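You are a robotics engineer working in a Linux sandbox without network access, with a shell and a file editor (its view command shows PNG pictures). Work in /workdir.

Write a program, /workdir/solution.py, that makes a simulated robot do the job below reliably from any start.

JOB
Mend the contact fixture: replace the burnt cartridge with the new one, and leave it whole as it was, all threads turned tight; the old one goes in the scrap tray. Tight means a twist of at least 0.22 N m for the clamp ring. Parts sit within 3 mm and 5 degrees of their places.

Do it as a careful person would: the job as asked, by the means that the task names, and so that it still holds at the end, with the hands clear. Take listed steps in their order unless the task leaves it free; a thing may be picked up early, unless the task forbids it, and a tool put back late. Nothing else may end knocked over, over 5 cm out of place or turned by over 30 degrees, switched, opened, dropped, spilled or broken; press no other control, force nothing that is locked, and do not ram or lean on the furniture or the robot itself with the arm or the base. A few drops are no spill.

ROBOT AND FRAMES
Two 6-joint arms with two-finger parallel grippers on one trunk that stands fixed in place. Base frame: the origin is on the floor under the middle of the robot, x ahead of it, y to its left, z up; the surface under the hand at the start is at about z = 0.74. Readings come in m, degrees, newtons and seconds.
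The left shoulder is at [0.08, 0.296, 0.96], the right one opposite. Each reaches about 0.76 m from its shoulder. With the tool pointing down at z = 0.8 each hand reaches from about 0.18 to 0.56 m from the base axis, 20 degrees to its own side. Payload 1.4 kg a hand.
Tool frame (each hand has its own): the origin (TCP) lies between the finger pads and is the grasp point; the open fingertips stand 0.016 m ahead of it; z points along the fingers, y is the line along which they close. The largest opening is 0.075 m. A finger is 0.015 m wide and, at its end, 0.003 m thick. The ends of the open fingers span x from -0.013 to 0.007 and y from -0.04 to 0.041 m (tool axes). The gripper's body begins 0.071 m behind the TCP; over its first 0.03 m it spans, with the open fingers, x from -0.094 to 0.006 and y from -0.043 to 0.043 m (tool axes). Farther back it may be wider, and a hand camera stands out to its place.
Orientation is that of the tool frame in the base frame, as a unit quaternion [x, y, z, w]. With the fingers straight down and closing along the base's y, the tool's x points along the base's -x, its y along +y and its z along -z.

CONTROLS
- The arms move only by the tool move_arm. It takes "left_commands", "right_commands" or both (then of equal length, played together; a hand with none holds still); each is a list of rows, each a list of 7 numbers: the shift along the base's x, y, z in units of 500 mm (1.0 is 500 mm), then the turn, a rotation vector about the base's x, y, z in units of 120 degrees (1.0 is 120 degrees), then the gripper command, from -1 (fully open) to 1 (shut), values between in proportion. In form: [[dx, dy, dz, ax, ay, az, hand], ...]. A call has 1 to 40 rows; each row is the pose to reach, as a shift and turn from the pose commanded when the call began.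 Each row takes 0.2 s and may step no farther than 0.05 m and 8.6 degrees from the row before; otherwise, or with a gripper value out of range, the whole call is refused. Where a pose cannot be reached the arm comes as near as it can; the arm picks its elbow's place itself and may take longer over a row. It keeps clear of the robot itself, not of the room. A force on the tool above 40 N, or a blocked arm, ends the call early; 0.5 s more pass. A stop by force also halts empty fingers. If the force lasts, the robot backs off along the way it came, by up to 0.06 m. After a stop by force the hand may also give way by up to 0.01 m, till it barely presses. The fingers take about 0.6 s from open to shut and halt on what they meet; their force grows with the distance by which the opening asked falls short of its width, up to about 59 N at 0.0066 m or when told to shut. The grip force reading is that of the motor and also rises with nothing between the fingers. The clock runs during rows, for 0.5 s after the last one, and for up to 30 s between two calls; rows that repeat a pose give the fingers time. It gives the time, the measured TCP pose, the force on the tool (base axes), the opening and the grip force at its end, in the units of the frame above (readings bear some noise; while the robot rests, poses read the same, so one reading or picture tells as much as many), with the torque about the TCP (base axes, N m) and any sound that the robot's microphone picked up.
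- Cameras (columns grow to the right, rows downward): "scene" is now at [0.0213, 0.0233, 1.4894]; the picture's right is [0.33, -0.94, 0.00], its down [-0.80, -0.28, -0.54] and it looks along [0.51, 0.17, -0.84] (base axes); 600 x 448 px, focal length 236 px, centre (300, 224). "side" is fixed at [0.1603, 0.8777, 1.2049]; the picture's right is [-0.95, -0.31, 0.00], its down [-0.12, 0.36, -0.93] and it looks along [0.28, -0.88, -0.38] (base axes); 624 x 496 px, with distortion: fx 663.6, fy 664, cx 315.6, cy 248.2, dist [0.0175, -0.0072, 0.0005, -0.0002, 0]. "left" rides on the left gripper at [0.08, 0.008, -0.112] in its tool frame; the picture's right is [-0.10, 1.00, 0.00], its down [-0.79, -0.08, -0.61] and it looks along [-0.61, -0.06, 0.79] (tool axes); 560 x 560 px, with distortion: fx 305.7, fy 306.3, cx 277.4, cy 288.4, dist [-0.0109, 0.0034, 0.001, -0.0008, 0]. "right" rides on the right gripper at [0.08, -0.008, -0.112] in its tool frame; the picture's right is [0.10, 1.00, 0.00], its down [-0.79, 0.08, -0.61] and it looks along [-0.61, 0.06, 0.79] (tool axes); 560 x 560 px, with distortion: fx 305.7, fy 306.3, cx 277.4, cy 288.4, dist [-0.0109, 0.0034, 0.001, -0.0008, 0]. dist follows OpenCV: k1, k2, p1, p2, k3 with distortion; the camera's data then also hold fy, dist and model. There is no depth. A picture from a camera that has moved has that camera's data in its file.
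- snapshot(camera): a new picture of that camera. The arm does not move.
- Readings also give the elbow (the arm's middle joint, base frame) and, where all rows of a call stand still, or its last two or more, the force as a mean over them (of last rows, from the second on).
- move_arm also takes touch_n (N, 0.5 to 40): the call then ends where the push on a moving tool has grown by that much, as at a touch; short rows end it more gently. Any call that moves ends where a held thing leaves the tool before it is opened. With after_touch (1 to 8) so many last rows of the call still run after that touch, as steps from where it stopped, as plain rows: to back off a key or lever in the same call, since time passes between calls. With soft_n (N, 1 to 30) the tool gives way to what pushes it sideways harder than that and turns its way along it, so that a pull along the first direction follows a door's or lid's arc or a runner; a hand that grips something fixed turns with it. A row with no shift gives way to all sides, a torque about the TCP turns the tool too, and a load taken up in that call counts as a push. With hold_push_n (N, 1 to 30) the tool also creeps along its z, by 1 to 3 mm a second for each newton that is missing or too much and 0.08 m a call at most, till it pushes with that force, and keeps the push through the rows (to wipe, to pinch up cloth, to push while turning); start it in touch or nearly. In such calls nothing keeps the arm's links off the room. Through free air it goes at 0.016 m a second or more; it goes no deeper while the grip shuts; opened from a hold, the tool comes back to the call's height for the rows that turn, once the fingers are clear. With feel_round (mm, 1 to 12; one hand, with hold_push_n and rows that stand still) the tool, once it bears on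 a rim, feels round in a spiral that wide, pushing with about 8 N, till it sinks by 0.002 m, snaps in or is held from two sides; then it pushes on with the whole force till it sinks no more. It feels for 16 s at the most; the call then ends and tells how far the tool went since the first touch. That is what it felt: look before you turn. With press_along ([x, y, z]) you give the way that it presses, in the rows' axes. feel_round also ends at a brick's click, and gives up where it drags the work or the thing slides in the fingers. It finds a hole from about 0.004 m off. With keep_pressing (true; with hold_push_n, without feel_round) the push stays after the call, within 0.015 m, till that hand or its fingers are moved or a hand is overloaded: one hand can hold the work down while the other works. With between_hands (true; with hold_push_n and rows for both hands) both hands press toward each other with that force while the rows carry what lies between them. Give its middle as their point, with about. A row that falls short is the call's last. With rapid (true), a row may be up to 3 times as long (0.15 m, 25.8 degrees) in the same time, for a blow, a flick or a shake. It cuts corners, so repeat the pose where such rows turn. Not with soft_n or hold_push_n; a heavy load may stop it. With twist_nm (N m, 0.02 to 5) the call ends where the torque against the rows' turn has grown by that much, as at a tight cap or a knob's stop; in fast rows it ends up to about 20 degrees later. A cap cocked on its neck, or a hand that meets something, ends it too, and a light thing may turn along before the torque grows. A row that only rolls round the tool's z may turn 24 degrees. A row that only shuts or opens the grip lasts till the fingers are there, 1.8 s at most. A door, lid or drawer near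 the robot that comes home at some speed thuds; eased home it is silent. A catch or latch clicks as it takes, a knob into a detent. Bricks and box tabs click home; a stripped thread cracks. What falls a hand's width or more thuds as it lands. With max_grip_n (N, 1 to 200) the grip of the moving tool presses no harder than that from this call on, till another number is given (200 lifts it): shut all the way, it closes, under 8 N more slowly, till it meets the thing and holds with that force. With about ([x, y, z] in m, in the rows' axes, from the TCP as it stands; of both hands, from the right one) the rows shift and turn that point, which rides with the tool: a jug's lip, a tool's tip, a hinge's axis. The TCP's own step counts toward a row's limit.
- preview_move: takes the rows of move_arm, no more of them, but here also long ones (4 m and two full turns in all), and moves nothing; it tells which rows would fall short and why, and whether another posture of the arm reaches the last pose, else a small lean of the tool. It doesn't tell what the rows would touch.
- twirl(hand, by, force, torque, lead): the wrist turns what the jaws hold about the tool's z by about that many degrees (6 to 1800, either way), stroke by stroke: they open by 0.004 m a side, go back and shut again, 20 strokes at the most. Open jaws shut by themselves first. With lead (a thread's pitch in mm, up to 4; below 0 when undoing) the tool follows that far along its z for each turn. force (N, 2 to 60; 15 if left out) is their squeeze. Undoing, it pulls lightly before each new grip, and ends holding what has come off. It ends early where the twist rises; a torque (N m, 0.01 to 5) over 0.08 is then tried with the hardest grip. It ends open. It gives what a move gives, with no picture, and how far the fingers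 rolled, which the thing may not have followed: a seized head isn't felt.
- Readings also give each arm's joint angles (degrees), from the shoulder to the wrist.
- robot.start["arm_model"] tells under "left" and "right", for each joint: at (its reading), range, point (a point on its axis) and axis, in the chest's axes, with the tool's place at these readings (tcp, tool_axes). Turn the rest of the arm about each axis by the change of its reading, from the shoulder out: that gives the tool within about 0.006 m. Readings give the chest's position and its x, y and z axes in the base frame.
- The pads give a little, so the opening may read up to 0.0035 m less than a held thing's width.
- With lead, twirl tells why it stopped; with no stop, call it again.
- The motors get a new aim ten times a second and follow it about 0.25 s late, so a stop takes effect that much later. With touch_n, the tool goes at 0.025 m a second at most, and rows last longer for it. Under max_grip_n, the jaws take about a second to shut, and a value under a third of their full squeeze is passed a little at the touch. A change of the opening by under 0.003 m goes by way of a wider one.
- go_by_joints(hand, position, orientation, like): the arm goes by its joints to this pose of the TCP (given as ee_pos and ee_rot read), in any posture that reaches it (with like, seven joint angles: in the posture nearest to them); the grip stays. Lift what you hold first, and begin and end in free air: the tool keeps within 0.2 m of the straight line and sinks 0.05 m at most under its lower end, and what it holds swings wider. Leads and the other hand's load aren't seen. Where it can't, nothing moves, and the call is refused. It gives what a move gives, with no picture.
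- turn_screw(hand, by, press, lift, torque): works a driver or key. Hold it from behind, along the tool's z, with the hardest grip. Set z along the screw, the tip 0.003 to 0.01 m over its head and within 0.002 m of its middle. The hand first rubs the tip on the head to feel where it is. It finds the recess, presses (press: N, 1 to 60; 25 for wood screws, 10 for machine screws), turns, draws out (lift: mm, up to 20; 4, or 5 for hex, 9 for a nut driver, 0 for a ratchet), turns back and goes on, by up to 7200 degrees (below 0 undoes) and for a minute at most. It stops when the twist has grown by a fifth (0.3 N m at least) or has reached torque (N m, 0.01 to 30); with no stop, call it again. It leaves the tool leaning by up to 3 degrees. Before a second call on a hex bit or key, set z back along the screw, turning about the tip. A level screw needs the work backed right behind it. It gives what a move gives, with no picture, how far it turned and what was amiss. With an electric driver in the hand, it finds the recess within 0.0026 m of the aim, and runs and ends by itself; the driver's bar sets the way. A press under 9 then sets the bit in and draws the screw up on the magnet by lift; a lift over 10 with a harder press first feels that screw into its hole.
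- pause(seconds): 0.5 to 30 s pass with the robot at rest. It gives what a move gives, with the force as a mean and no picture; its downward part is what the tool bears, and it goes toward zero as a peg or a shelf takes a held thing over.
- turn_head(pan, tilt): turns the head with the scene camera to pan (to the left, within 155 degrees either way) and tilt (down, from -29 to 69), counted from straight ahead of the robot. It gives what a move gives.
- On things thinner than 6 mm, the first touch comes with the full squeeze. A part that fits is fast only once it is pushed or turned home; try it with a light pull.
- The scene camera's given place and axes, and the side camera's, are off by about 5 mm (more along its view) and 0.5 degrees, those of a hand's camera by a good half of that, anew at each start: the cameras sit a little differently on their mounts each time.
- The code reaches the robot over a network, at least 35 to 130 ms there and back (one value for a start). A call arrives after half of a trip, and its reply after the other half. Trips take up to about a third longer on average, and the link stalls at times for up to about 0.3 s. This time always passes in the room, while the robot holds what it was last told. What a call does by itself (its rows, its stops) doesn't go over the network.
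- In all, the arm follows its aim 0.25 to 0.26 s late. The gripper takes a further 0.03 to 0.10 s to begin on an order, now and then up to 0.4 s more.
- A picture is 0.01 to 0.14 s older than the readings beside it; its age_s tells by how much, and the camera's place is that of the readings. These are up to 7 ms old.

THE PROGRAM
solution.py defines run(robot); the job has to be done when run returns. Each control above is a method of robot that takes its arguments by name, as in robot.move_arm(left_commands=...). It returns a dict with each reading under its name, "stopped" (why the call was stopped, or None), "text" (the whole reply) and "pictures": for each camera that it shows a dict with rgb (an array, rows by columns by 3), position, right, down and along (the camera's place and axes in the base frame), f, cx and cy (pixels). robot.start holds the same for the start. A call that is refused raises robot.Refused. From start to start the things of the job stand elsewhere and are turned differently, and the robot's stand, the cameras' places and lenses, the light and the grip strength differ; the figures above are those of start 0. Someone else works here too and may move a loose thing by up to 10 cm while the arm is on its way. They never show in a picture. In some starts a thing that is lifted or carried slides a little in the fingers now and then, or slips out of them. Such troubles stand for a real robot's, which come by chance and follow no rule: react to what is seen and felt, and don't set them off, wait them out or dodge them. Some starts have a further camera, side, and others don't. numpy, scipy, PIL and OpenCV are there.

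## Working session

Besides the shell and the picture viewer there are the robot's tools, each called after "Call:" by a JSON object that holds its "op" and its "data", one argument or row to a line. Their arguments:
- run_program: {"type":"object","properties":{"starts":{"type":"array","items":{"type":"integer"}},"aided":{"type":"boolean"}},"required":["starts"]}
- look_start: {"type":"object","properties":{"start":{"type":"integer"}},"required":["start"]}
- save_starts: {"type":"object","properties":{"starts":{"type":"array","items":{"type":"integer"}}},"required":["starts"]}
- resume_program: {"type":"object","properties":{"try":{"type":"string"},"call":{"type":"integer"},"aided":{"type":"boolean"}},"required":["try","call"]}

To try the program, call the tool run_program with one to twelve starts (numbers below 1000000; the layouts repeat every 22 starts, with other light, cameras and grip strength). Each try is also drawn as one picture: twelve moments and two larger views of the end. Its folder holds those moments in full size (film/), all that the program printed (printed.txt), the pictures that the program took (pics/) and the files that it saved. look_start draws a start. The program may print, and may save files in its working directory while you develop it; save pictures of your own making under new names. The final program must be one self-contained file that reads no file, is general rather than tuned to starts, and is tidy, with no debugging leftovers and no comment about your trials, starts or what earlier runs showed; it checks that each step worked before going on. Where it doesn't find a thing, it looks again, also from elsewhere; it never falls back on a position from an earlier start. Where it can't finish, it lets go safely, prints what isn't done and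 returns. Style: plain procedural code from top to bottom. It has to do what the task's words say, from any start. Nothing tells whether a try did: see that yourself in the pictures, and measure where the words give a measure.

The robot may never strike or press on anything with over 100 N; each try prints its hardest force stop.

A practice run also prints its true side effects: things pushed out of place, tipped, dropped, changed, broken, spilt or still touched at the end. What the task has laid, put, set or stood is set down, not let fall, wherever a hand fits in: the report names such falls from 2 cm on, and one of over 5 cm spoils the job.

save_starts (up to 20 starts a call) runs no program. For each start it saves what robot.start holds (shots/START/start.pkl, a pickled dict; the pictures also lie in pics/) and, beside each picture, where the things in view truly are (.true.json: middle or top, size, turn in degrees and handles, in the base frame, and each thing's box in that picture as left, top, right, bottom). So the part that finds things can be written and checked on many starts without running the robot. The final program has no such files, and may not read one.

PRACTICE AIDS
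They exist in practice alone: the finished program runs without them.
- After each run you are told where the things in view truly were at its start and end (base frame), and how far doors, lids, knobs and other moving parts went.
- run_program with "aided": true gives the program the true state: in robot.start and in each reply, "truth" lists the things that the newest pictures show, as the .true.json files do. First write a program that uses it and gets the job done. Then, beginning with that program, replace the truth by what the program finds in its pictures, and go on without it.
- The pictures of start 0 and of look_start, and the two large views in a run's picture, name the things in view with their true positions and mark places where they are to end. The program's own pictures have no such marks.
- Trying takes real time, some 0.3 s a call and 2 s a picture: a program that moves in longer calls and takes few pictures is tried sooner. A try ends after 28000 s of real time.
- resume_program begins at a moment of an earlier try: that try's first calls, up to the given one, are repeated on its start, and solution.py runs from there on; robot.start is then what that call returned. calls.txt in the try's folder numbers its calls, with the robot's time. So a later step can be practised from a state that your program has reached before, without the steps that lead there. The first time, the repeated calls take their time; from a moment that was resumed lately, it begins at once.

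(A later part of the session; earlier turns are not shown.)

```bash
cd /workdir; cat > /tmp/l.py <<'E'
import json,glob,pickle,numpy as np
for s in range(40):
    try: st=pickle.load(open(f'shots/{s}/start.pkl','rb'))
    except Exception as e: print(s,e); continue
    d={}
    for f in glob.glob(f'shots/{s}/pics/*.true.json'):
        for t in json.load(open(f))['things']:
            if 'centre' in t: d[t['name']]=t
    print(s,list(st['pictures']),st['left_ee_pos'],st['right_ee_pos'])
    for k in sorted(d): 
        t=d[k];print('    ',k,t['centre'],t['size'],t['yaw'],t['tilt'],t['foot_top_z'])
st=pickle.load(open(f'shots/0/start.pkl','rb'))
for k,v in st.items():
    if k!='pictures': print(k,repr(v))
print({k:(v if k!='rgb' else v.shape) for k,v in st['pictures']['left'].items()})
E
python3 /tmp/l.py
```

```text
0 ['scene', 'right', 'left', 'side'] [0.3123, 0.2414, 0.9928] [0.2657, -0.0577, 1.0135]
     clamp ring [0.48, 0.1, 0.79] [0.045, 0.045, 0.017] -90.0 0 [0.782, 0.799]
     guide barrel [0.48, 0.1, 0.814] [0.033, 0.033, 0.048] -90.0 0 [0.79, 0.838]
     new cartridge [0.384, 0.128, 0.76] [0.016, 0.016, 0.041] -145.0 0 [0.74, 0.781]
     scrap tray [0.49, 0.3, 0.754] [0.13, 0.1, 0.028] -90.0 0 [0.74, 0.768]
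     spares holder [0.49, -0.08, 0.749] [0.076, 0.042, 0.018] -90.0 0 [0.74, 0.758]
1 ['scene', 'right', 'left', 'side'] [0.3049, 0.1396, 0.993] [0.2983, -0.1522, 0.9926]
     clamp ring [0.48, -0.05, 0.79] [0.045, 0.045, 0.017] -90.0 0 [0.782, 0.799]
     guide barrel [0.48, -0.05, 0.814] [0.033, 0.033, 0.048] -90.0 0 [0.79, 0.838]
     new cartridge [0.541, -0.167, 0.76] [0.016, 0.016, 0.041] 122.0 0 [0.74, 0.781]
     scrap tray [0.49, 0.15, 0.754] [0.13, 0.1, 0.028] -90.0 0 [0.74, 0.768]
     spares holder [0.49, -0.23, 0.749] [0.076, 0.042, 0.018] -90.0 0 [0.74, 0.758]
2 ['scene', 'right', 'left', 'side'] [0.2994, 0.1548, 0.9928] [0.2664, -0.069, 0.995]
     clamp ring [0.48, 0.0, 0.79] [0.045, 0.045, 0.017] -90.0 0 [0.782, 0.799]
     guide barrel [0.48, 0.0, 0.814] [0.033, 0.033, 0.048] -90.0 0 [0.79, 0.838]
     new cartridge [0.388, -0.041, 0.76] [0.016, 0.016, 0.041] -151.0 0 [0.74, 0.781]
     scrap tray [0.49, 0.2, 0.754] [0.13, 0.1, 0.028] -90.0 0 [0.74, 0.768]
     spares holder [0.49, -0.18, 0.749] [0.076, 0.042, 0.018] -90.0 0 [0.74, 0.758]
3 ['scene', 'right', 'left', 'side'] [0.3089, 0.1269, 0.9934] [0.2979, -0.1515, 0.993]
     clamp ring [0.48, -0.05, 0.79] [0.045, 0.045, 0.017] -90.0 0 [0.782, 0.799]
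     guide barrel [0.48, -0.05, 0.814] [0.033, 0.033, 0.048] -90.0 0 [0.79, 0.838]
     new cartridge [0.391, -0.169, 0.76] [0.016, 0.016, 0.041] -97.0 0 [0.74, 0.781]
     scrap tray [0.49, 0.15, 0.754] [0.13, 0.1, 0.028] -90.0 0 [0.74, 0.768]
     spares holder [0.49, -0.23, 0.749] [0.076, 0.042, 0.018] -90.0 0 [0.74, 0.758]
4 ['scene', 'right', 'left', 'side'] [0.3022, 0.259, 0.9927] [0.2705, -0.0435, 0.9928]
     clamp ring [0.48, 0.1, 0.79] [0.045, 0.045, 0.017] -90.0 0 [0.782, 0.799]
     guide barrel [0.48, 0.1, 0.814] [0.033, 0.033, 0.048] -90.0 0 [0.79, 0.838]
     new cartridge [0.321, 0.039, 0.76] [0.016, 0.016, 0.041] -157.0 0 [0.74, 0.781]
     scrap tray [0.49, 0.3, 0.754] [0.13, 0.1, 0.028] -90.0 0 [0.74, 0.768]
     spares holder [0.49, -0.08, 0.749] [0.076, 0.042, 0.018] -90.0 0 [0.74, 0.758]
5 ['scene', 'right', 'left', 'side'] [0.3158, 0.1136, 0.9931] [0.2871, -0.1704, 1.0181]
     clamp ring [0.48, -0.1, 0.79] [0.045, 0.045, 0.017] -90.0 0 [0.782, 0.799]
     guide barrel [0.48, -0.1, 0.814] [0.033, 0.033, 0.048] -90.0 0 [0.79, 0.838]
     new cartridge [0.488, -0.011, 0.76] [0.016, 0.016, 0.041] -139.0 0 [0.74, 0.781]
     scrap tray [0.49, 0.1, 0.754] [0.13, 0.1, 0.028] -90.0 0 [0.74, 0.768]
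     spares holder [0.49, -0.28, 0.749] [0.076, 0.042, 0.018] -90.0 0 [0.74, 0.758]
6 ['scene', 'right', 'left', 'side'] [0.3077, 0.1341, 0.9932] [0.2626, -0.074, 0.9929]
     clamp ring [0.48, 0.05, 0.79] [0.045, 0.045, 0.017] -90.0 0 [0.782, 0.799]
     guide barrel [0.48, 0.05, 0.814] [0.033, 0.033, 0.048] -90.0 0 [0.79, 0.838]
     new cartridge [0.486, -0.207, 0.76] [0.016, 0.016, 0.041] 35.0 0 [0.74, 0.781]
     scrap tray [0.49, 0.25, 0.754] [0.13, 0.1, 0.028] -90.0 0 [0.74, 0.768]
     spares holder [0.49, -0.13, 0.749] [0.076, 0.042, 0.018] -90.0 0 [0.74, 0.758]
7 ['scene', 'right', 'left', 'side'] [0.2647, 0.0646, 0.9936] [0.2914, -0.1611, 1.0191]
     clamp ring [0.48, -0.1, 0.79] [0.045, 0.045, 0.017] -90.0 0 [0.782, 0.799]
     guide barrel [0.48, -0.1, 0.814] [0.033, 0.033, 0.048] -90.0 0 [0.79, 0.838]
     new cartridge [0.513, -0.186, 0.76] [0.016, 0.016, 0.041] 58.0 0 [0.74, 0.781]
     scrap tray [0.49, 0.1, 0.754] [0.13, 0.1, 0.028] -90.0 0 [0.74, 0.768]
     spares holder [0.49, -0.28, 0.749] [0.076, 0.042, 0.018] -90.0 0 [0.74, 0.758]
8 ['scene', 'right', 'left', 'side'] [0.2914, 0.1669, 0.9928] [0.2656, -0.0621, 0.9936]
     clamp ring [0.48, 0.05, 0.79] [0.045, 0.045, 0.017] -90.0 0 [0.782, 0.799]
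     guide barrel [0.48, 0.05, 0.814] [0.033, 0.033, 0.048] -90.0 0 [0.79, 0.838]
     new cartridge [0.583, -0.069, 0.76] [0.016, 0.016, 0.041] 110.0 0 [0.74, 0.781]
     scrap tray [0.49, 0.25, 0.754] [0.13, 0.1, 0.028] -90.0 0 [0.74, 0.768]
     spares holder [0.49, -0.13, 0.749] [0.076, 0.042, 0.018] -90.0 0 [0.74, 0.758]
9 ['scene', 'right', 'left', 'side'] [0.3152, 0.2396, 1.0313] [0.2716, -0.0276, 0.9929]
     clamp ring [0.48, 0.1, 0.79] [0.045, 0.045, 0.017] -90.0 0 [0.782, 0.799]
     guide barrel [0.48, 0.1, 0.814] [0.033, 0.033, 0.048] -90.0 0 [0.79, 0.838]
     new cartridge [0.401, -0.005, 0.76] [0.016, 0.016, 0.041] -138.0 0 [0.74, 0.781]
     scrap tray [0.49, 0.3, 0.754] [0.13, 0.1, 0.028] -90.0 0 [0.74, 0.768]
     spares holder [0.49, -0.08, 0.749] [0.076, 0.042, 0.018] -90.0 0 [0.74, 0.758]
10 ['scene', 'right', 'left', 'side'] [0.2642, 0.0736, 0.9933] [0.3223, -0.2283, 0.9934]
     clamp ring [0.48, -0.1, 0.79] [0.045, 0.045, 0.017] -90.0 0 [0.782, 0.799]
     guide barrel [0.48, -0.1, 0.814] [0.033, 0.033, 0.048] -90.0 0 [0.79, 0.838]
     new cartridge [0.555, -0.269, 0.76] [0.016, 0.016, 0.041] -21.0 0 [0.74, 0.781]
     scrap tray [0.49, 0.1, 0.754] [0.13, 0.1, 0.028] -90.0 0 [0.74, 0.768]
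     spares holder [0.49, -0.28, 0.749] [0.076, 0.042, 0.018] -90.0 0 [0.74, 0.758]
11 ['scene', 'right', 'left', 'side'] [0.2612, 0.0778, 0.9932] [0.2906, -0.1633, 0.993]
     clamp ring [0.48, -0.05, 0.79] [0.045, 0.045, 0.017] -90.0 0 [0.782, 0.799]
     guide barrel [0.48, -0.05, 0.814] [0.033, 0.033, 0.048] -90.0 0 [0.79, 0.838]
     new cartridge [0.564, -0.057, 0.76] [0.016, 0.016, 0.041] -134.0 0 [0.74, 0.781]
     scrap tray [0.49, 0.15, 0.754] [0.13, 0.1, 0.028] -90.0 0 [0.74, 0.768]
     spares holder [0.49, -0.23, 0.749] [0.076, 0.042, 0.018] -90.0 0 [0.74, 0.758]
12 ['scene', 'right', 'left', 'side'] [0.2965, 0.1528, 0.9935] [0.258, -0.0918, 1.0291]
     clamp ring [0.48, 0.05, 0.79] [0.045, 0.045, 0.017] -90.0 0 [0.782, 0.799]
     guide barrel [0.48, 0.05, 0.814] [0.033, 0.033, 0.048] -90.0 0 [0.79, 0.838]
     new cartridge [0.422, -0.235, 0.76] [0.016, 0.016, 0.041] -35.0 0 [0.74, 0.781]
     scrap tray [0.49, 0.25, 0.754] [0.13, 0.1, 0.028] -90.0 0 [0.74, 0.768]
     spares holder [0.49, -0.13, 0.749] [0.076, 0.042, 0.018] -90.0 0 [0.74, 0.758]
13 ['scene', 'right', 'left', 'side'] [0.2605, 0.0822, 0.9935] [0.2907, -0.1566, 0.9937]
     clamp ring [0.48, -0.1, 0.79] [0.045, 0.045, 0.017] -90.0 0 [0.782, 0.799]
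     guide barrel [0.48, -0.1, 0.814] [0.033, 0.033, 0.048] -90.0 0 [0.79, 0.838]
     new cartridge [0.413, -0.131, 0.76] [0.016, 0.016, 0.041] 7.0 0 [0.74, 0.781]
     scrap tray [0.49, 0.1, 0.754] [0.13, 0.1, 0.028] -90.0 0 [0.74, 0.768]
     spares holder [0.49, -0.28, 0.749] [0.076, 0.042, 0.018] -90.0 0 [0.74, 0.758]
14 ['scene', 'right', 'left', 'side'] [0.2675, 0.0596, 0.9936] [0.2733, -0.1911, 1.0283]
     clamp ring [0.48, -0.05, 0.79] [0.045, 0.045, 0.017] -90.0 0 [0.782, 0.799]
     guide barrel [0.48, -0.05, 0.814] [0.033, 0.033, 0.048] -90.0 0 [0.79, 0.838]
     new cartridge [0.43, -0.297, 0.76] [0.016, 0.016, 0.041] 57.0 0 [0.74, 0.781]
     scrap tray [0.49, 0.15, 0.754] [0.13, 0.1, 0.028] -90.0 0 [0.74, 0.768]
     spares holder [0.49, -0.23, 0.749] [0.076, 0.042, 0.018] -90.0 0 [0.74, 0.758]
15 ['scene', 'right', 'left', 'side'] [0.303, 0.1441, 0.9932] [0.3082, -0.1218, 0.9931]
     clamp ring [0.48, 0.0, 0.79] [0.045, 0.045, 0.017] -90.0 0 [0.782, 0.799]
     guide barrel [0.48, 0.0, 0.814] [0.033, 0.033, 0.048] -90.0 0 [0.79, 0.838]
     new cartridge [0.421, -0.118, 0.76] [0.016, 0.016, 0.041] -136.0 0 [0.74, 0.781]
     scrap tray [0.49, 0.2, 0.754] [0.13, 0.1, 0.028] -90.0 0 [0.74, 0.768]
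     spares holder [0.49, -0.18, 0.749] [0.076, 0.042, 0.018] -90.0 0 [0.74, 0.758]
16 ['scene', 'right', 'left', 'side'] [0.2667, 0.0568, 0.9938] [0.2966, -0.1548, 0.993]
     clamp ring [0.48, -0.05, 0.79] [0.045, 0.045, 0.017] -90.0 0 [0.782, 0.799]
     guide barrel [0.48, -0.05, 0.814] [0.033, 0.033, 0.048] -90.0 0 [0.79, 0.838]
     new cartridge [0.422, -0.268, 0.76] [0.016, 0.016, 0.041] -173.0 0 [0.74, 0.781]
     scrap tray [0.49, 0.15, 0.754] [0.13, 0.1, 0.028] -90.0 0 [0.74, 0.768]
     spares holder [0.49, -0.23, 0.749] [0.076, 0.042, 0.018] -90.0 0 [0.74, 0.758]
17 ['scene', 'right', 'left', 'side'] [0.2858, 0.1723, 1.0329] [0.2673, -0.0592, 0.9924]
     clamp ring [0.48, 0.05, 0.79] [0.045, 0.045, 0.017] -90.0 0 [0.782, 0.799]
     guide barrel [0.48, 0.05, 0.814] [0.033, 0.033, 0.048] -90.0 0 [0.79, 0.838]
     new cartridge [0.314, -0.003, 0.76] [0.016, 0.016, 0.041] 128.0 0 [0.74, 0.781]
     scrap tray [0.49, 0.25, 0.754] [0.13, 0.1, 0.028] -90.0 0 [0.74, 0.768]
     spares holder [0.49, -0.13, 0.749] [0.076, 0.042, 0.018] -90.0 0 [0.74, 0.758]
18 ['scene', 'right', 'left', 'side'] [0.2335, 0.1408, 1.0347] [0.2681, -0.0433, 0.9934]
     clamp ring [0.53, 0.1, 0.79] [0.045, 0.045, 0.017] -90.0 0 [0.782, 0.799]
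     guide barrel [0.53, 0.1, 0.814] [0.033, 0.033, 0.048] -90.0 0 [0.79, 0.838]
     new cartridge [0.408, 0.035, 0.76] [0.016, 0.016, 0.041] -65.0 0 [0.74, 0.781]
     scrap tray [0.54, 0.3, 0.754] [0.13, 0.1, 0.028] -90.0 0 [0.74, 0.768]
     spares holder [0.54, -0.08, 0.749] [0.076, 0.042, 0.018] -90.0 0 [0.74, 0.758]
19 ['scene', 'right', 'left', 'side'] [0.2678, 0.0579, 1.0145] [0.3339, -0.2101, 0.9932]
     clamp ring [0.48, -0.1, 0.79] [0.045, 0.045, 0.017] -90.0 0 [0.782, 0.799]
     guide barrel [0.48, -0.1, 0.814] [0.033, 0.033, 0.048] -90.0 0 [0.79, 0.838]
     new cartridge [0.561, 0.0, 0.76] [0.016, 0.016, 0.041] -132.0 0 [0.74, 0.781]
     scrap tray [0.49, 0.1, 0.754] [0.13, 0.1, 0.028] -90.0 0 [0.74, 0.768]
     spares holder [0.49, -0.28, 0.749] [0.076, 0.042, 0.018] -90.0 0 [0.74, 0.758]
20 ['scene', 'right', 'left', 'side'] [0.2578, 0.0873, 1.0251] [0.2996, -0.1461, 0.9926]
     clamp ring [0.48, -0.05, 0.79] [0.045, 0.045, 0.017] -90.0 0 [0.782, 0.799]
     guide barrel [0.48, -0.05, 0.814] [0.033, 0.033, 0.048] -90.0 0 [0.79, 0.838]
     new cartridge [0.555, -0.22, 0.76] [0.016, 0.016, 0.041] -119.0 0 [0.74, 0.781]
     scrap tray [0.49, 0.15, 0.754] [0.13, 0.1, 0.028] -90.0 0 [0.74, 0.768]
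     spares holder [0.49, -0.23, 0.749] [0.076, 0.042, 0.018] -90.0 0 [0.74, 0.758]
21 ['scene', 'right', 'left', 'side'] [0.2833, 0.2762, 1.0205] [0.2725, -0.0163, 0.9932]
     clamp ring [0.48, 0.1, 0.79] [0.045, 0.045, 0.017] -90.0 0 [0.782, 0.799]
     guide barrel [0.48, 0.1, 0.814] [0.033, 0.033, 0.048] -90.0 0 [0.79, 0.838]
     new cartridge [0.553, 0.168, 0.76] [0.016, 0.016, 0.041] 175.0 0 [0.74, 0.781]
     scrap tray [0.49, 0.3, 0.754] [0.13, 0.1, 0.028] -90.0 0 [0.74, 0.768]
     spares holder [0.49, -0.08, 0.749] [0.076, 0.042, 0.018] -90.0 0 [0.74, 0.758]
22 ['scene', 'right', 'left', 'side'] [0.2912, 0.2663, 0.9929] [0.2706, -0.0211, 0.9932]
     clamp ring [0.48, 0.1, 0.79] [0.045, 0.045, 0.017] -90.0 0 [0.782, 0.799]
     guide barrel [0.48, 0.1, 0.814] [0.033, 0.033, 0.048] -90.0 0 [0.79, 0.838]
     new cartridge [0.384, 0.128, 0.76] [0.016, 0.016, 0.041] -145.0 0 [0.74, 0.781]
     scrap tray [0.49, 0.3, 0.754] [0.13, 0.1, 0.028] -90.0 0 [0.74, 0.768]
     spares holder [0.49, -0.08, 0.749] [0.076, 0.042, 0.018] -90.0 0 [0.74, 0.758]
23 ['scene', 'right', 'left', 'side'] [0.2582, 0.0877, 0.9935] [0.291, -0.1629, 0.993]
     clamp ring [0.48, -0.05, 0.79] [0.045, 0.045, 0.017] -90.0 0 [0.782, 0.799]
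     guide barrel [0.48, -0.05, 0.814] [0.033, 0.033, 0.048] -90.0 0 [0.79, 0.838]
     new cartridge [0.541, -0.167, 0.76] [0.016, 0.016, 0.041] 122.0 0 [0.74, 0.781]
     scrap tray [0.49, 0.15, 0.754] [0.13, 0.1, 0.028] -90.0 0 [0.74, 0.768]
     spares holder [0.49, -0.23, 0.749] [0.076, 0.042, 0.018] -90.0 0 [0.74, 0.758]
24 ['scene', 'right', 'left', 'side'] [0.2559, 0.1043, 1.0176] [0.31, -0.1228, 0.9933]
     clamp ring [0.48, 0.0, 0.79] [0.045, 0.045, 0.017] -90.0 0 [0.782, 0.799]
     guide barrel [0.48, 0.0, 0.814] [0.033, 0.033, 0.048] -90.0 0 [0.79, 0.838]
     new cartridge [0.388, -0.041, 0.76] [0.016, 0.016, 0.041] -151.0 0 [0.74, 0.781]
     scrap tray [0.49, 0.2, 0.754] [0.13, 0.1, 0.028] -90.0 0 [0.74, 0.768]
     spares holder [0.49, -0.18, 0.749] [0.076, 0.042, 0.018] -90.0 0 [0.74, 0.758]
25 ['scene', 'right', 'left', 'side'] [0.3105, 0.1212, 0.9935] [0.3322, -0.2144, 0.9929]
     clamp ring [0.48, -0.05, 0.79] [0.045, 0.045, 0.017] -90.0 0 [0.782, 0.799]
     guide barrel [0.48, -0.05, 0.814] [0.033, 0.033, 0.048] -90.0 0 [0.79, 0.838]
     new cartridge [0.391, -0.169, 0.76] [0.016, 0.016, 0.041] -97.0 0 [0.74, 0.781]
     scrap tray [0.49, 0.15, 0.754] [0.13, 0.1, 0.028] -90.0 0 [0.74, 0.768]
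     spares holder [0.49, -0.23, 0.749] [0.076, 0.042, 0.018] -90.0 0 [0.74, 0.758]
26 ['scene', 'right', 'left', 'side'] [0.3199, 0.2357, 1.016] [0.2674, -0.0464, 0.9934]
     clamp ring [0.48, 0.1, 0.79] [0.045, 0.045, 0.017] -90.0 0 [0.782, 0.799]
     guide barrel [0.48, 0.1, 0.814] [0.033, 0.033, 0.048] -90.0 0 [0.79, 0.838]
     new cartridge [0.321, 0.039, 0.76] [0.016, 0.016, 0.041] -157.0 0 [0.74, 0.781]
     scrap tray [0.49, 0.3, 0.754] [0.13, 0.1, 0.028] -90.0 0 [0.74, 0.768]
     spares holder [0.49, -0.08, 0.749] [0.076, 0.042, 0.018] -90.0 0 [0.74, 0.758]
27 ['scene', 'right', 'left', 'side'] [0.2663, 0.0575, 0.9937] [0.2995, -0.1468, 1.0219]
     clamp ring [0.48, -0.1, 0.79] [0.045, 0.045, 0.017] -90.0 0 [0.782, 0.799]
     guide barrel [0.48, -0.1, 0.814] [0.033, 0.033, 0.048] -90.0 0 [0.79, 0.838]
     leaflet [0.698, -0.09, 0.873] [0.42, 0.193, 0.265] -97.0 0 [0.74, 1.005]
     new cartridge [0.488, -0.011, 0.76] [0.016, 0.016, 0.041] -139.0 0 [0.74, 0.781]
     scrap tray [0.49, 0.1, 0.754] [0.13, 0.1, 0.028] -90.0 0 [0.74, 0.768]
     spares holder [0.49, -0.28, 0.749] [0.076, 0.042, 0.018] -90.0 0 [0.74, 0.758]
28 ['scene', 'right', 'left', 'side'] [0.2937, 0.1621, 0.9931] [0.3112, -0.1193, 0.9926]
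     clamp ring [0.48, 0.05, 0.79] [0.045, 0.045, 0.017] -90.0 0 [0.782, 0.799]
     guide barrel [0.48, 0.05, 0.814] [0.033, 0.033, 0.048] -90.0 0 [0.79, 0.838]
     new cartridge [0.486, -0.207, 0.76] [0.016, 0.016, 0.041] 35.0 0 [0.74, 0.781]
     scrap tray [0.49, 0.25, 0.754] [0.13, 0.1, 0.028] -90.0 0 [0.74, 0.768]
     spares holder [0.49, -0.13, 0.749] [0.076, 0.042, 0.018] -90.0 0 [0.74, 0.758]
29 ['scene', 'right', 'left', 'side'] [0.268, 0.0585, 0.9937] [0.2912, -0.1627, 0.993]
     clamp ring [0.48, -0.1, 0.79] [0.045, 0.045, 0.017] -90.0 0 [0.782, 0.799]
     guide barrel [0.48, -0.1, 0.814] [0.033, 0.033, 0.048] -90.0 0 [0.79, 0.838]
     new cartridge [0.513, -0.186, 0.76] [0.016, 0.016, 0.041] 58.0 0 [0.74, 0.781]
     scrap tray [0.49, 0.1, 0.754] [0.13, 0.1, 0.028] -90.0 0 [0.74, 0.768]
     spares holder [0.49, -0.28, 0.749] [0.076, 0.042, 0.018] -90.0 0 [0.74, 0.758]
30 ['scene', 'right', 'left', 'side'] [0.2817, 0.1823, 1.0143] [0.2685, -0.0562, 1.018]
     clamp ring [0.48, 0.05, 0.79] [0.045, 0.045, 0.017] -90.0 0 [0.782, 0.799]
     guide barrel [0.48, 0.05, 0.814] [0.033, 0.033, 0.048] -90.0 0 [0.79, 0.838]
     new cartridge [0.583, -0.069, 0.76] [0.016, 0.016, 0.041] 110.0 0 [0.74, 0.781]
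     scrap tray [0.49, 0.25, 0.754] [0.13, 0.1, 0.028] -90.0 0 [0.74, 0.768]
     spares holder [0.49, -0.13, 0.749] [0.076, 0.042, 0.018] -90.0 0 [0.74, 0.758]
31 ['scene', 'right', 'left', 'side'] [0.3147, 0.2866, 0.9932] [0.2704, -0.0298, 0.9931]
     clamp ring [0.48, 0.1, 0.79] [0.045, 0.045, 0.017] -90.0 0 [0.782, 0.799]
     guide barrel [0.48, 0.1, 0.814] [0.033, 0.033, 0.048] -90.0 0 [0.79, 0.838]
     new cartridge [0.401, -0.005, 0.76] [0.016, 0.016, 0.041] -138.0 0 [0.74, 0.781]
     scrap tray [0.49, 0.3, 0.754] [0.13, 0.1, 0.028] -90.0 0 [0.74, 0.768]
     spares holder [0.49, -0.08, 0.749] [0.076, 0.042, 0.018] -90.0 0 [0.74, 0.758]
32 ['scene', 'right', 'left', 'side'] [0.2624, 0.0741, 0.9933] [0.3286, -0.2196, 0.9932]
     clamp ring [0.48, -0.1, 0.79] [0.045, 0.045, 0.017] -90.0 0 [0.782, 0.799]
     guide barrel [0.48, -0.1, 0.814] [0.033, 0.033, 0.048] -90.0 0 [0.79, 0.838]
     new cartridge [0.555, -0.269, 0.76] [0.016, 0.016, 0.041] -21.0 0 [0.74, 0.781]
     scrap tray [0.49, 0.1, 0.754] [0.13, 0.1, 0.028] -90.0 0 [0.74, 0.768]
     spares holder [0.49, -0.28, 0.749] [0.076, 0.042, 0.018] -90.0 0 [0.74, 0.758]
33 ['scene', 'right', 'left', 'side'] [0.3041, 0.137, 0.9934] [0.2997, -0.1453, 0.9932]
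     clamp ring [0.48, -0.05, 0.79] [0.045, 0.045, 0.017] -90.0 0 [0.782, 0.799]
     guide barrel [0.48, -0.05, 0.814] [0.033, 0.033, 0.048] -90.0 0 [0.79, 0.838]
     new cartridge [0.564, -0.057, 0.76] [0.016, 0.016, 0.041] -134.0 0 [0.74, 0.781]
     scrap tray [0.49, 0.15, 0.754] [0.13, 0.1, 0.028] -90.0 0 [0.74, 0.768]
     spares holder [0.49, -0.23, 0.749] [0.076, 0.042, 0.018] -90.0 0 [0.74, 0.758]
34 ['scene', 'right', 'left', 'side'] [0.3031, 0.1385, 0.9936] [0.2638, -0.0734, 0.9929]
     clamp ring [0.48, 0.05, 0.79] [0.045, 0.045, 0.017] -90.0 0 [0.782, 0.799]
     guide barrel [0.48, 0.05, 0.814] [0.033, 0.033, 0.048] -90.0 0 [0.79, 0.838]
     new cartridge [0.422, -0.235, 0.76] [0.016, 0.016, 0.041] -35.0 0 [0.74, 0.781]
     scrap tray [0.49, 0.25, 0.754] [0.13, 0.1, 0.028] -90.0 0 [0.74, 0.768]
     spares holder [0.49, -0.13, 0.749] [0.076, 0.042, 0.018] -90.0 0 [0.74, 0.758]
35 ['scene', 'right', 'left', 'side'] [0.2601, 0.0859, 1.0182] [0.2892, -0.1596, 0.9938]
     clamp ring [0.48, -0.1, 0.79] [0.045, 0.045, 0.017] -90.0 0 [0.782, 0.799]
     guide barrel [0.48, -0.1, 0.814] [0.033, 0.033, 0.048] -90.0 0 [0.79, 0.838]
     new cartridge [0.413, -0.131, 0.76] [0.016, 0.016, 0.041] 7.0 0 [0.74, 0.781]
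     scrap tray [0.49, 0.1, 0.754] [0.13, 0.1, 0.028] -90.0 0 [0.74, 0.768]
     spares holder [0.49, -0.28, 0.749] [0.076, 0.042, 0.018] -90.0 0 [0.74, 0.758]
36 ['scene', 'right', 'left', 'side'] [0.3158, 0.1136, 0.9929] [0.2914, -0.1621, 0.9933]
     clamp ring [0.48, -0.05, 0.79] [0.045, 0.045, 0.017] -90.0 0 [0.782, 0.799]
     guide barrel [0.48, -0.05, 0.814] [0.033, 0.033, 0.048] -90.0 0 [0.79, 0.838]
     new cartridge [0.43, -0.296, 0.76] [0.016, 0.016, 0.041] 57.0 0 [0.74, 0.781]
     scrap tray [0.49, 0.15, 0.754] [0.13, 0.1, 0.028] -90.0 0 [0.74, 0.768]
     spares holder [0.49, -0.23, 0.749] [0.076, 0.042, 0.018] -90.0 0 [0.74, 0.758]
37 ['scene', 'right', 'left', 'side'] [0.3086, 0.1275, 0.9934] [0.2548, -0.0922, 1.0236]
     clamp ring [0.48, 0.0, 0.79] [0.045, 0.045, 0.017] -90.0 0 [0.782, 0.799]
     guide barrel [0.48, 0.0, 0.814] [0.033, 0.033, 0.048] -90.0 0 [0.79, 0.838]
     new cartridge [0.421, -0.118, 0.76] [0.016, 0.016, 0.041] -136.0 0 [0.74, 0.781]
     scrap tray [0.49, 0.2, 0.754] [0.13, 0.1, 0.028] -90.0 0 [0.74, 0.768]
     spares holder [0.49, -0.18, 0.749] [0.076, 0.042, 0.018] -90.0 0 [0.74, 0.758]
38 ['scene', 'right', 'left', 'side'] [0.2614, 0.0795, 0.9937] [0.3305, -0.2155, 0.9931]
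     clamp ring [0.48, -0.05, 0.79] [0.045, 0.045, 0.017] -90.0 0 [0.782, 0.799]
     guide barrel [0.48, -0.05, 0.814] [0.033, 0.033, 0.048] -90.0 0 [0.79, 0.838]
     new cartridge [0.422, -0.268, 0.76] [0.016, 0.016, 0.041] -174.0 0 [0.74, 0.781]
     scrap tray [0.49, 0.15, 0.754] [0.13, 0.1, 0.028] -90.0 0 [0.74, 0.768]
     spares holder [0.49, -0.23, 0.749] [0.076, 0.042, 0.018] -90.0 0 [0.74, 0.758]
39 ['scene', 'right', 'left', 'side'] [0.3225, 0.2271, 0.9935] [0.2686, -0.0525, 0.9923]
     clamp ring [0.48, 0.05, 0.79] [0.045, 0.045, 0.017] -90.0 0 [0.782, 0.799]
     guide barrel [0.48, 0.05, 0.814] [0.033, 0.033, 0.048] -90.0 0 [0.79, 0.838]
     new cartridge [0.314, -0.003, 0.76] [0.016, 0.016, 0.041] 128.0 0 [0.74, 0.781]
     scrap tray [0.49, 0.25, 0.754] [0.13, 0.1, 0.028] -90.0 0 [0.74, 0.768]
     spares holder [0.49, -0.13, 0.749] [0.076, 0.042, 0.018] -90.0 0 [0.74, 0.758]
stopped None
text 'time_s: 0.0\nleft_ee_pos: [0.3123, 0.2414, 0.9928]\nleft_ee_rot: [-0.001, 1.0, -0.003, 0.001]\nleft_wrist_force: [-0.6, -0.6, -0.7]\nleft_torque: [0.01, 0.0, 0.05]\nleft_gripper_width: 0.0749\nleft_grip_force: 0.1\nleft_joint angles: [11.0, 6.3, 0.0, 95.0, 78.5, 89.6, 11.0]\nleft_elbow: [0.1079, 0.291, 1.2221]\nright_ee_pos: [0.2657, -0.0577, 1.0135]\nright_ee_rot: [-0.002, 1.0, 0.001, -0.003]\nright_wrist_force: [0.7, 0.0, -0.3]\nright_torque: [-0.01, 0.01, 0.01]\nright_gripper_width: 0.0749\nright_grip_force: 0.1\nright_joint angles: [44.0, 17.7, 0.0, 76.5, 86.0, 89.7, 43.8]\nright_elbow: [0.132, -0.23, 1.2119]\nchest position: [0.0001, -0.0, 0.9601]\nchest axes: [[1.0, 0.0, 0.0], [0.0, 1.0, 0.0], [0.0, 0.0, 1.0]]\nhead pan, tilt: [19.1, 57.6]'
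time_s 0.0
left_ee_pos [0.3123, 0.2414, 0.9928]
left_ee_rot [-0.001, 1.0, -0.003, 0.001]
left_wrist_force [-0.6, -0.6, -0.7]
left_torque [0.01, 0.0, 0.05]
left_gripper_width 0.0749
left_grip_force 0.1
left_joint angles [11.0, 6.3, 0.0, 95.0, 78.5, 89.6, 11.0]
left_elbow [0.1079, 0.291, 1.2221]
right_ee_pos [0.2657, -0.0577, 1.0135]
right_ee_rot [-0.002, 1.0, 0.001, -0.003]
right_wrist_force [0.7, 0.0, -0.3]
right_torque [-0.01, 0.01, 0.01]
right_gripper_width 0.0749
right_grip_force 0.1
right_joint angles [44.0, 17.7, 0.0, 76.5, 86.0, 89.7, 43.8]
right_elbow [0.132, -0.23, 1.2119]
chest position [0.0001, -0.0, 0.9601]
chest axes [[1.0, 0.0, 0.0], [0.0, 1.0, 0.0], [0.0, 0.0, 1.0]]
head pan, tilt [19.1, 57.6]
arm_model {'left': {'at': [10.95, 6.33, 0.0, 94.97, 78.5, 89.63, 11.04], 'range': [[-148.0, 173.0], [-88.0, 118.0], [0.0, 0.0], [2.0, 175.0], [-88.0, 88.0], [2.0, 178.0], [-118.0, 118.0]], 'point': [[0.06, 0.3, -0.0409], [0.0796, 0.2962, 0.0], [0.0796, 0.2962, 0.0], [0.1082, 0.2906, 0.2624], [0.3556, 0.2428, 0.2732], [0.3947, 0.2352, 0.1994], [0.356, 0.2425, 0.1639]], 'axis': [[0.0, 0.0, -1.0], [0.19, 0.9818, 0.0], [0.0, 0.0, 0.0], [0.19, 0.9818, 0.0], [0.19, 0.9818, 0.0], [0.9818, -0.19, 0.0035], [-0.0022, 0.007, 1.0]], 'slides': [False, False, False, False, False, False, False], 'tcp': [0.3122, 0.2415, 0.0328], 'tool_axes': [[-1.0, -0.0016, -0.0022], [-0.0016, 1.0, -0.007], [0.0022, -0.007, -1.0]]}, 'right': {'at': [44.0, 17.65, 0.0, 76.5, 85.99, 89.68, 43.83], 'range': [[-148.0, 173.0], [-88.0, 118.0], [0.0, 0.0], [2.0, 175.0], [-88.0, 88.0], [2.0, 178.0], [-118.0, 118.0]], 'point': [[0.06, -0.3, -0.0409], [0.0744, -0.2861, 0.0], [0.0744, -0.2861, 0.0], [0.132, -0.2305, 0.2516], [0.3109, -0.0577, 0.2937], [0.3392, -0.0304, 0.2196], [0.3106, -0.0578, 0.1844]], 'axis':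 [[0.0, 0.0, 1.0], [-0.6946, 0.7194, 0.0], [0.0, 0.0, 0.0], [-0.6946, 0.7194, 0.0], [-0.6946, 0.7194, 0.0], [-0.7194, -0.6946, 0.0025], [-0.0057, 0.0023, -1.0]], 'slides': [False, False, False, False, False, False, False], 'tcp': [0.2658, -0.0576, 0.0536], 'tool_axes': [[-1.0, -0.0028, 0.0057], [-0.0028, 1.0, 0.0023], [-0.0057, 0.0023, -1.0]]}}
{'position': array([0.2313, 0.25  , 1.1038]), 'right': array([ 0.0957,  0.9954, -0.0048]), 'down': array([ 0.7858, -0.0726,  0.6143]), 'along': array([ 0.611 , -0.0626, -0.7891]), 'f': 305.7, 'cx': 277.4, 'cy': 288.4, 'fy': 306.3, 'dist': array([-0.0109,  0.0034,  0.001 , -0.0008,  0.    ]), 'model': 'radial', 'age_s': 0.048, 'rgb': (560, 560, 3)}
```

```bash
cd /workdir; mkdir -p v; cat > /tmp/m.py <<'E'
import cv2,numpy as np,pickle
def sheet(cam,ss,n,name,sc=1):
    ims=[pickle.load(open(f'shots/{s}/start.pkl','rb'))['pictures'][cam]['rgb'][...,::-1].copy() for s in ss]
    h=max(i.shape[0] for i in ims);w=max(i.shape[1] for i in ims)
    print([i.shape for i in ims])
    ims=[cv2.copyMakeBorder(i,0,h-i.shape[0],0,w-i.shape[1],0) for i in ims]
    for s,i in zip(ss,ims): cv2.putText(i,str(s),(5,25),0,0.8,(0,255,255),2)
    o=np.vstack([np.hstack(ims[i:i+n]) for i in range(0,len(ims),n)])
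    cv2.imwrite(name,cv2.resize(o,None,fx=sc,fy=sc,interpolation=cv2.INTER_AREA))
sheet('side',[1,2,3,4,5,6,7,8,9],3,'v/a.png')
sheet('scene',[1,2,3,4,5,6,7,8,9],3,'v/b.png')
sheet('right',[1,2,3,4,5,6,7,8,9],3,'v/c.png')
E
python3 /tmp/m.py
```

```text
[(496, 624, 3), (496, 624, 3), (496, 624, 3), (496, 624, 3), (496, 624, 3), (496, 624, 3), (496, 624, 3), (496, 624, 3), (496, 624, 3)]
[(448, 600, 3), (448, 600, 3), (448, 600, 3), (448, 600, 3), (448, 600, 3), (448, 600, 3), (448, 600, 3), (448, 600, 3), (448, 600, 3)]
[(560, 560, 3), (560, 560, 3), (560, 560, 3), (560, 560, 3), (560, 560, 3), (560, 560, 3), (560, 560, 3), (560, 560, 3), (560, 560, 3)]
```

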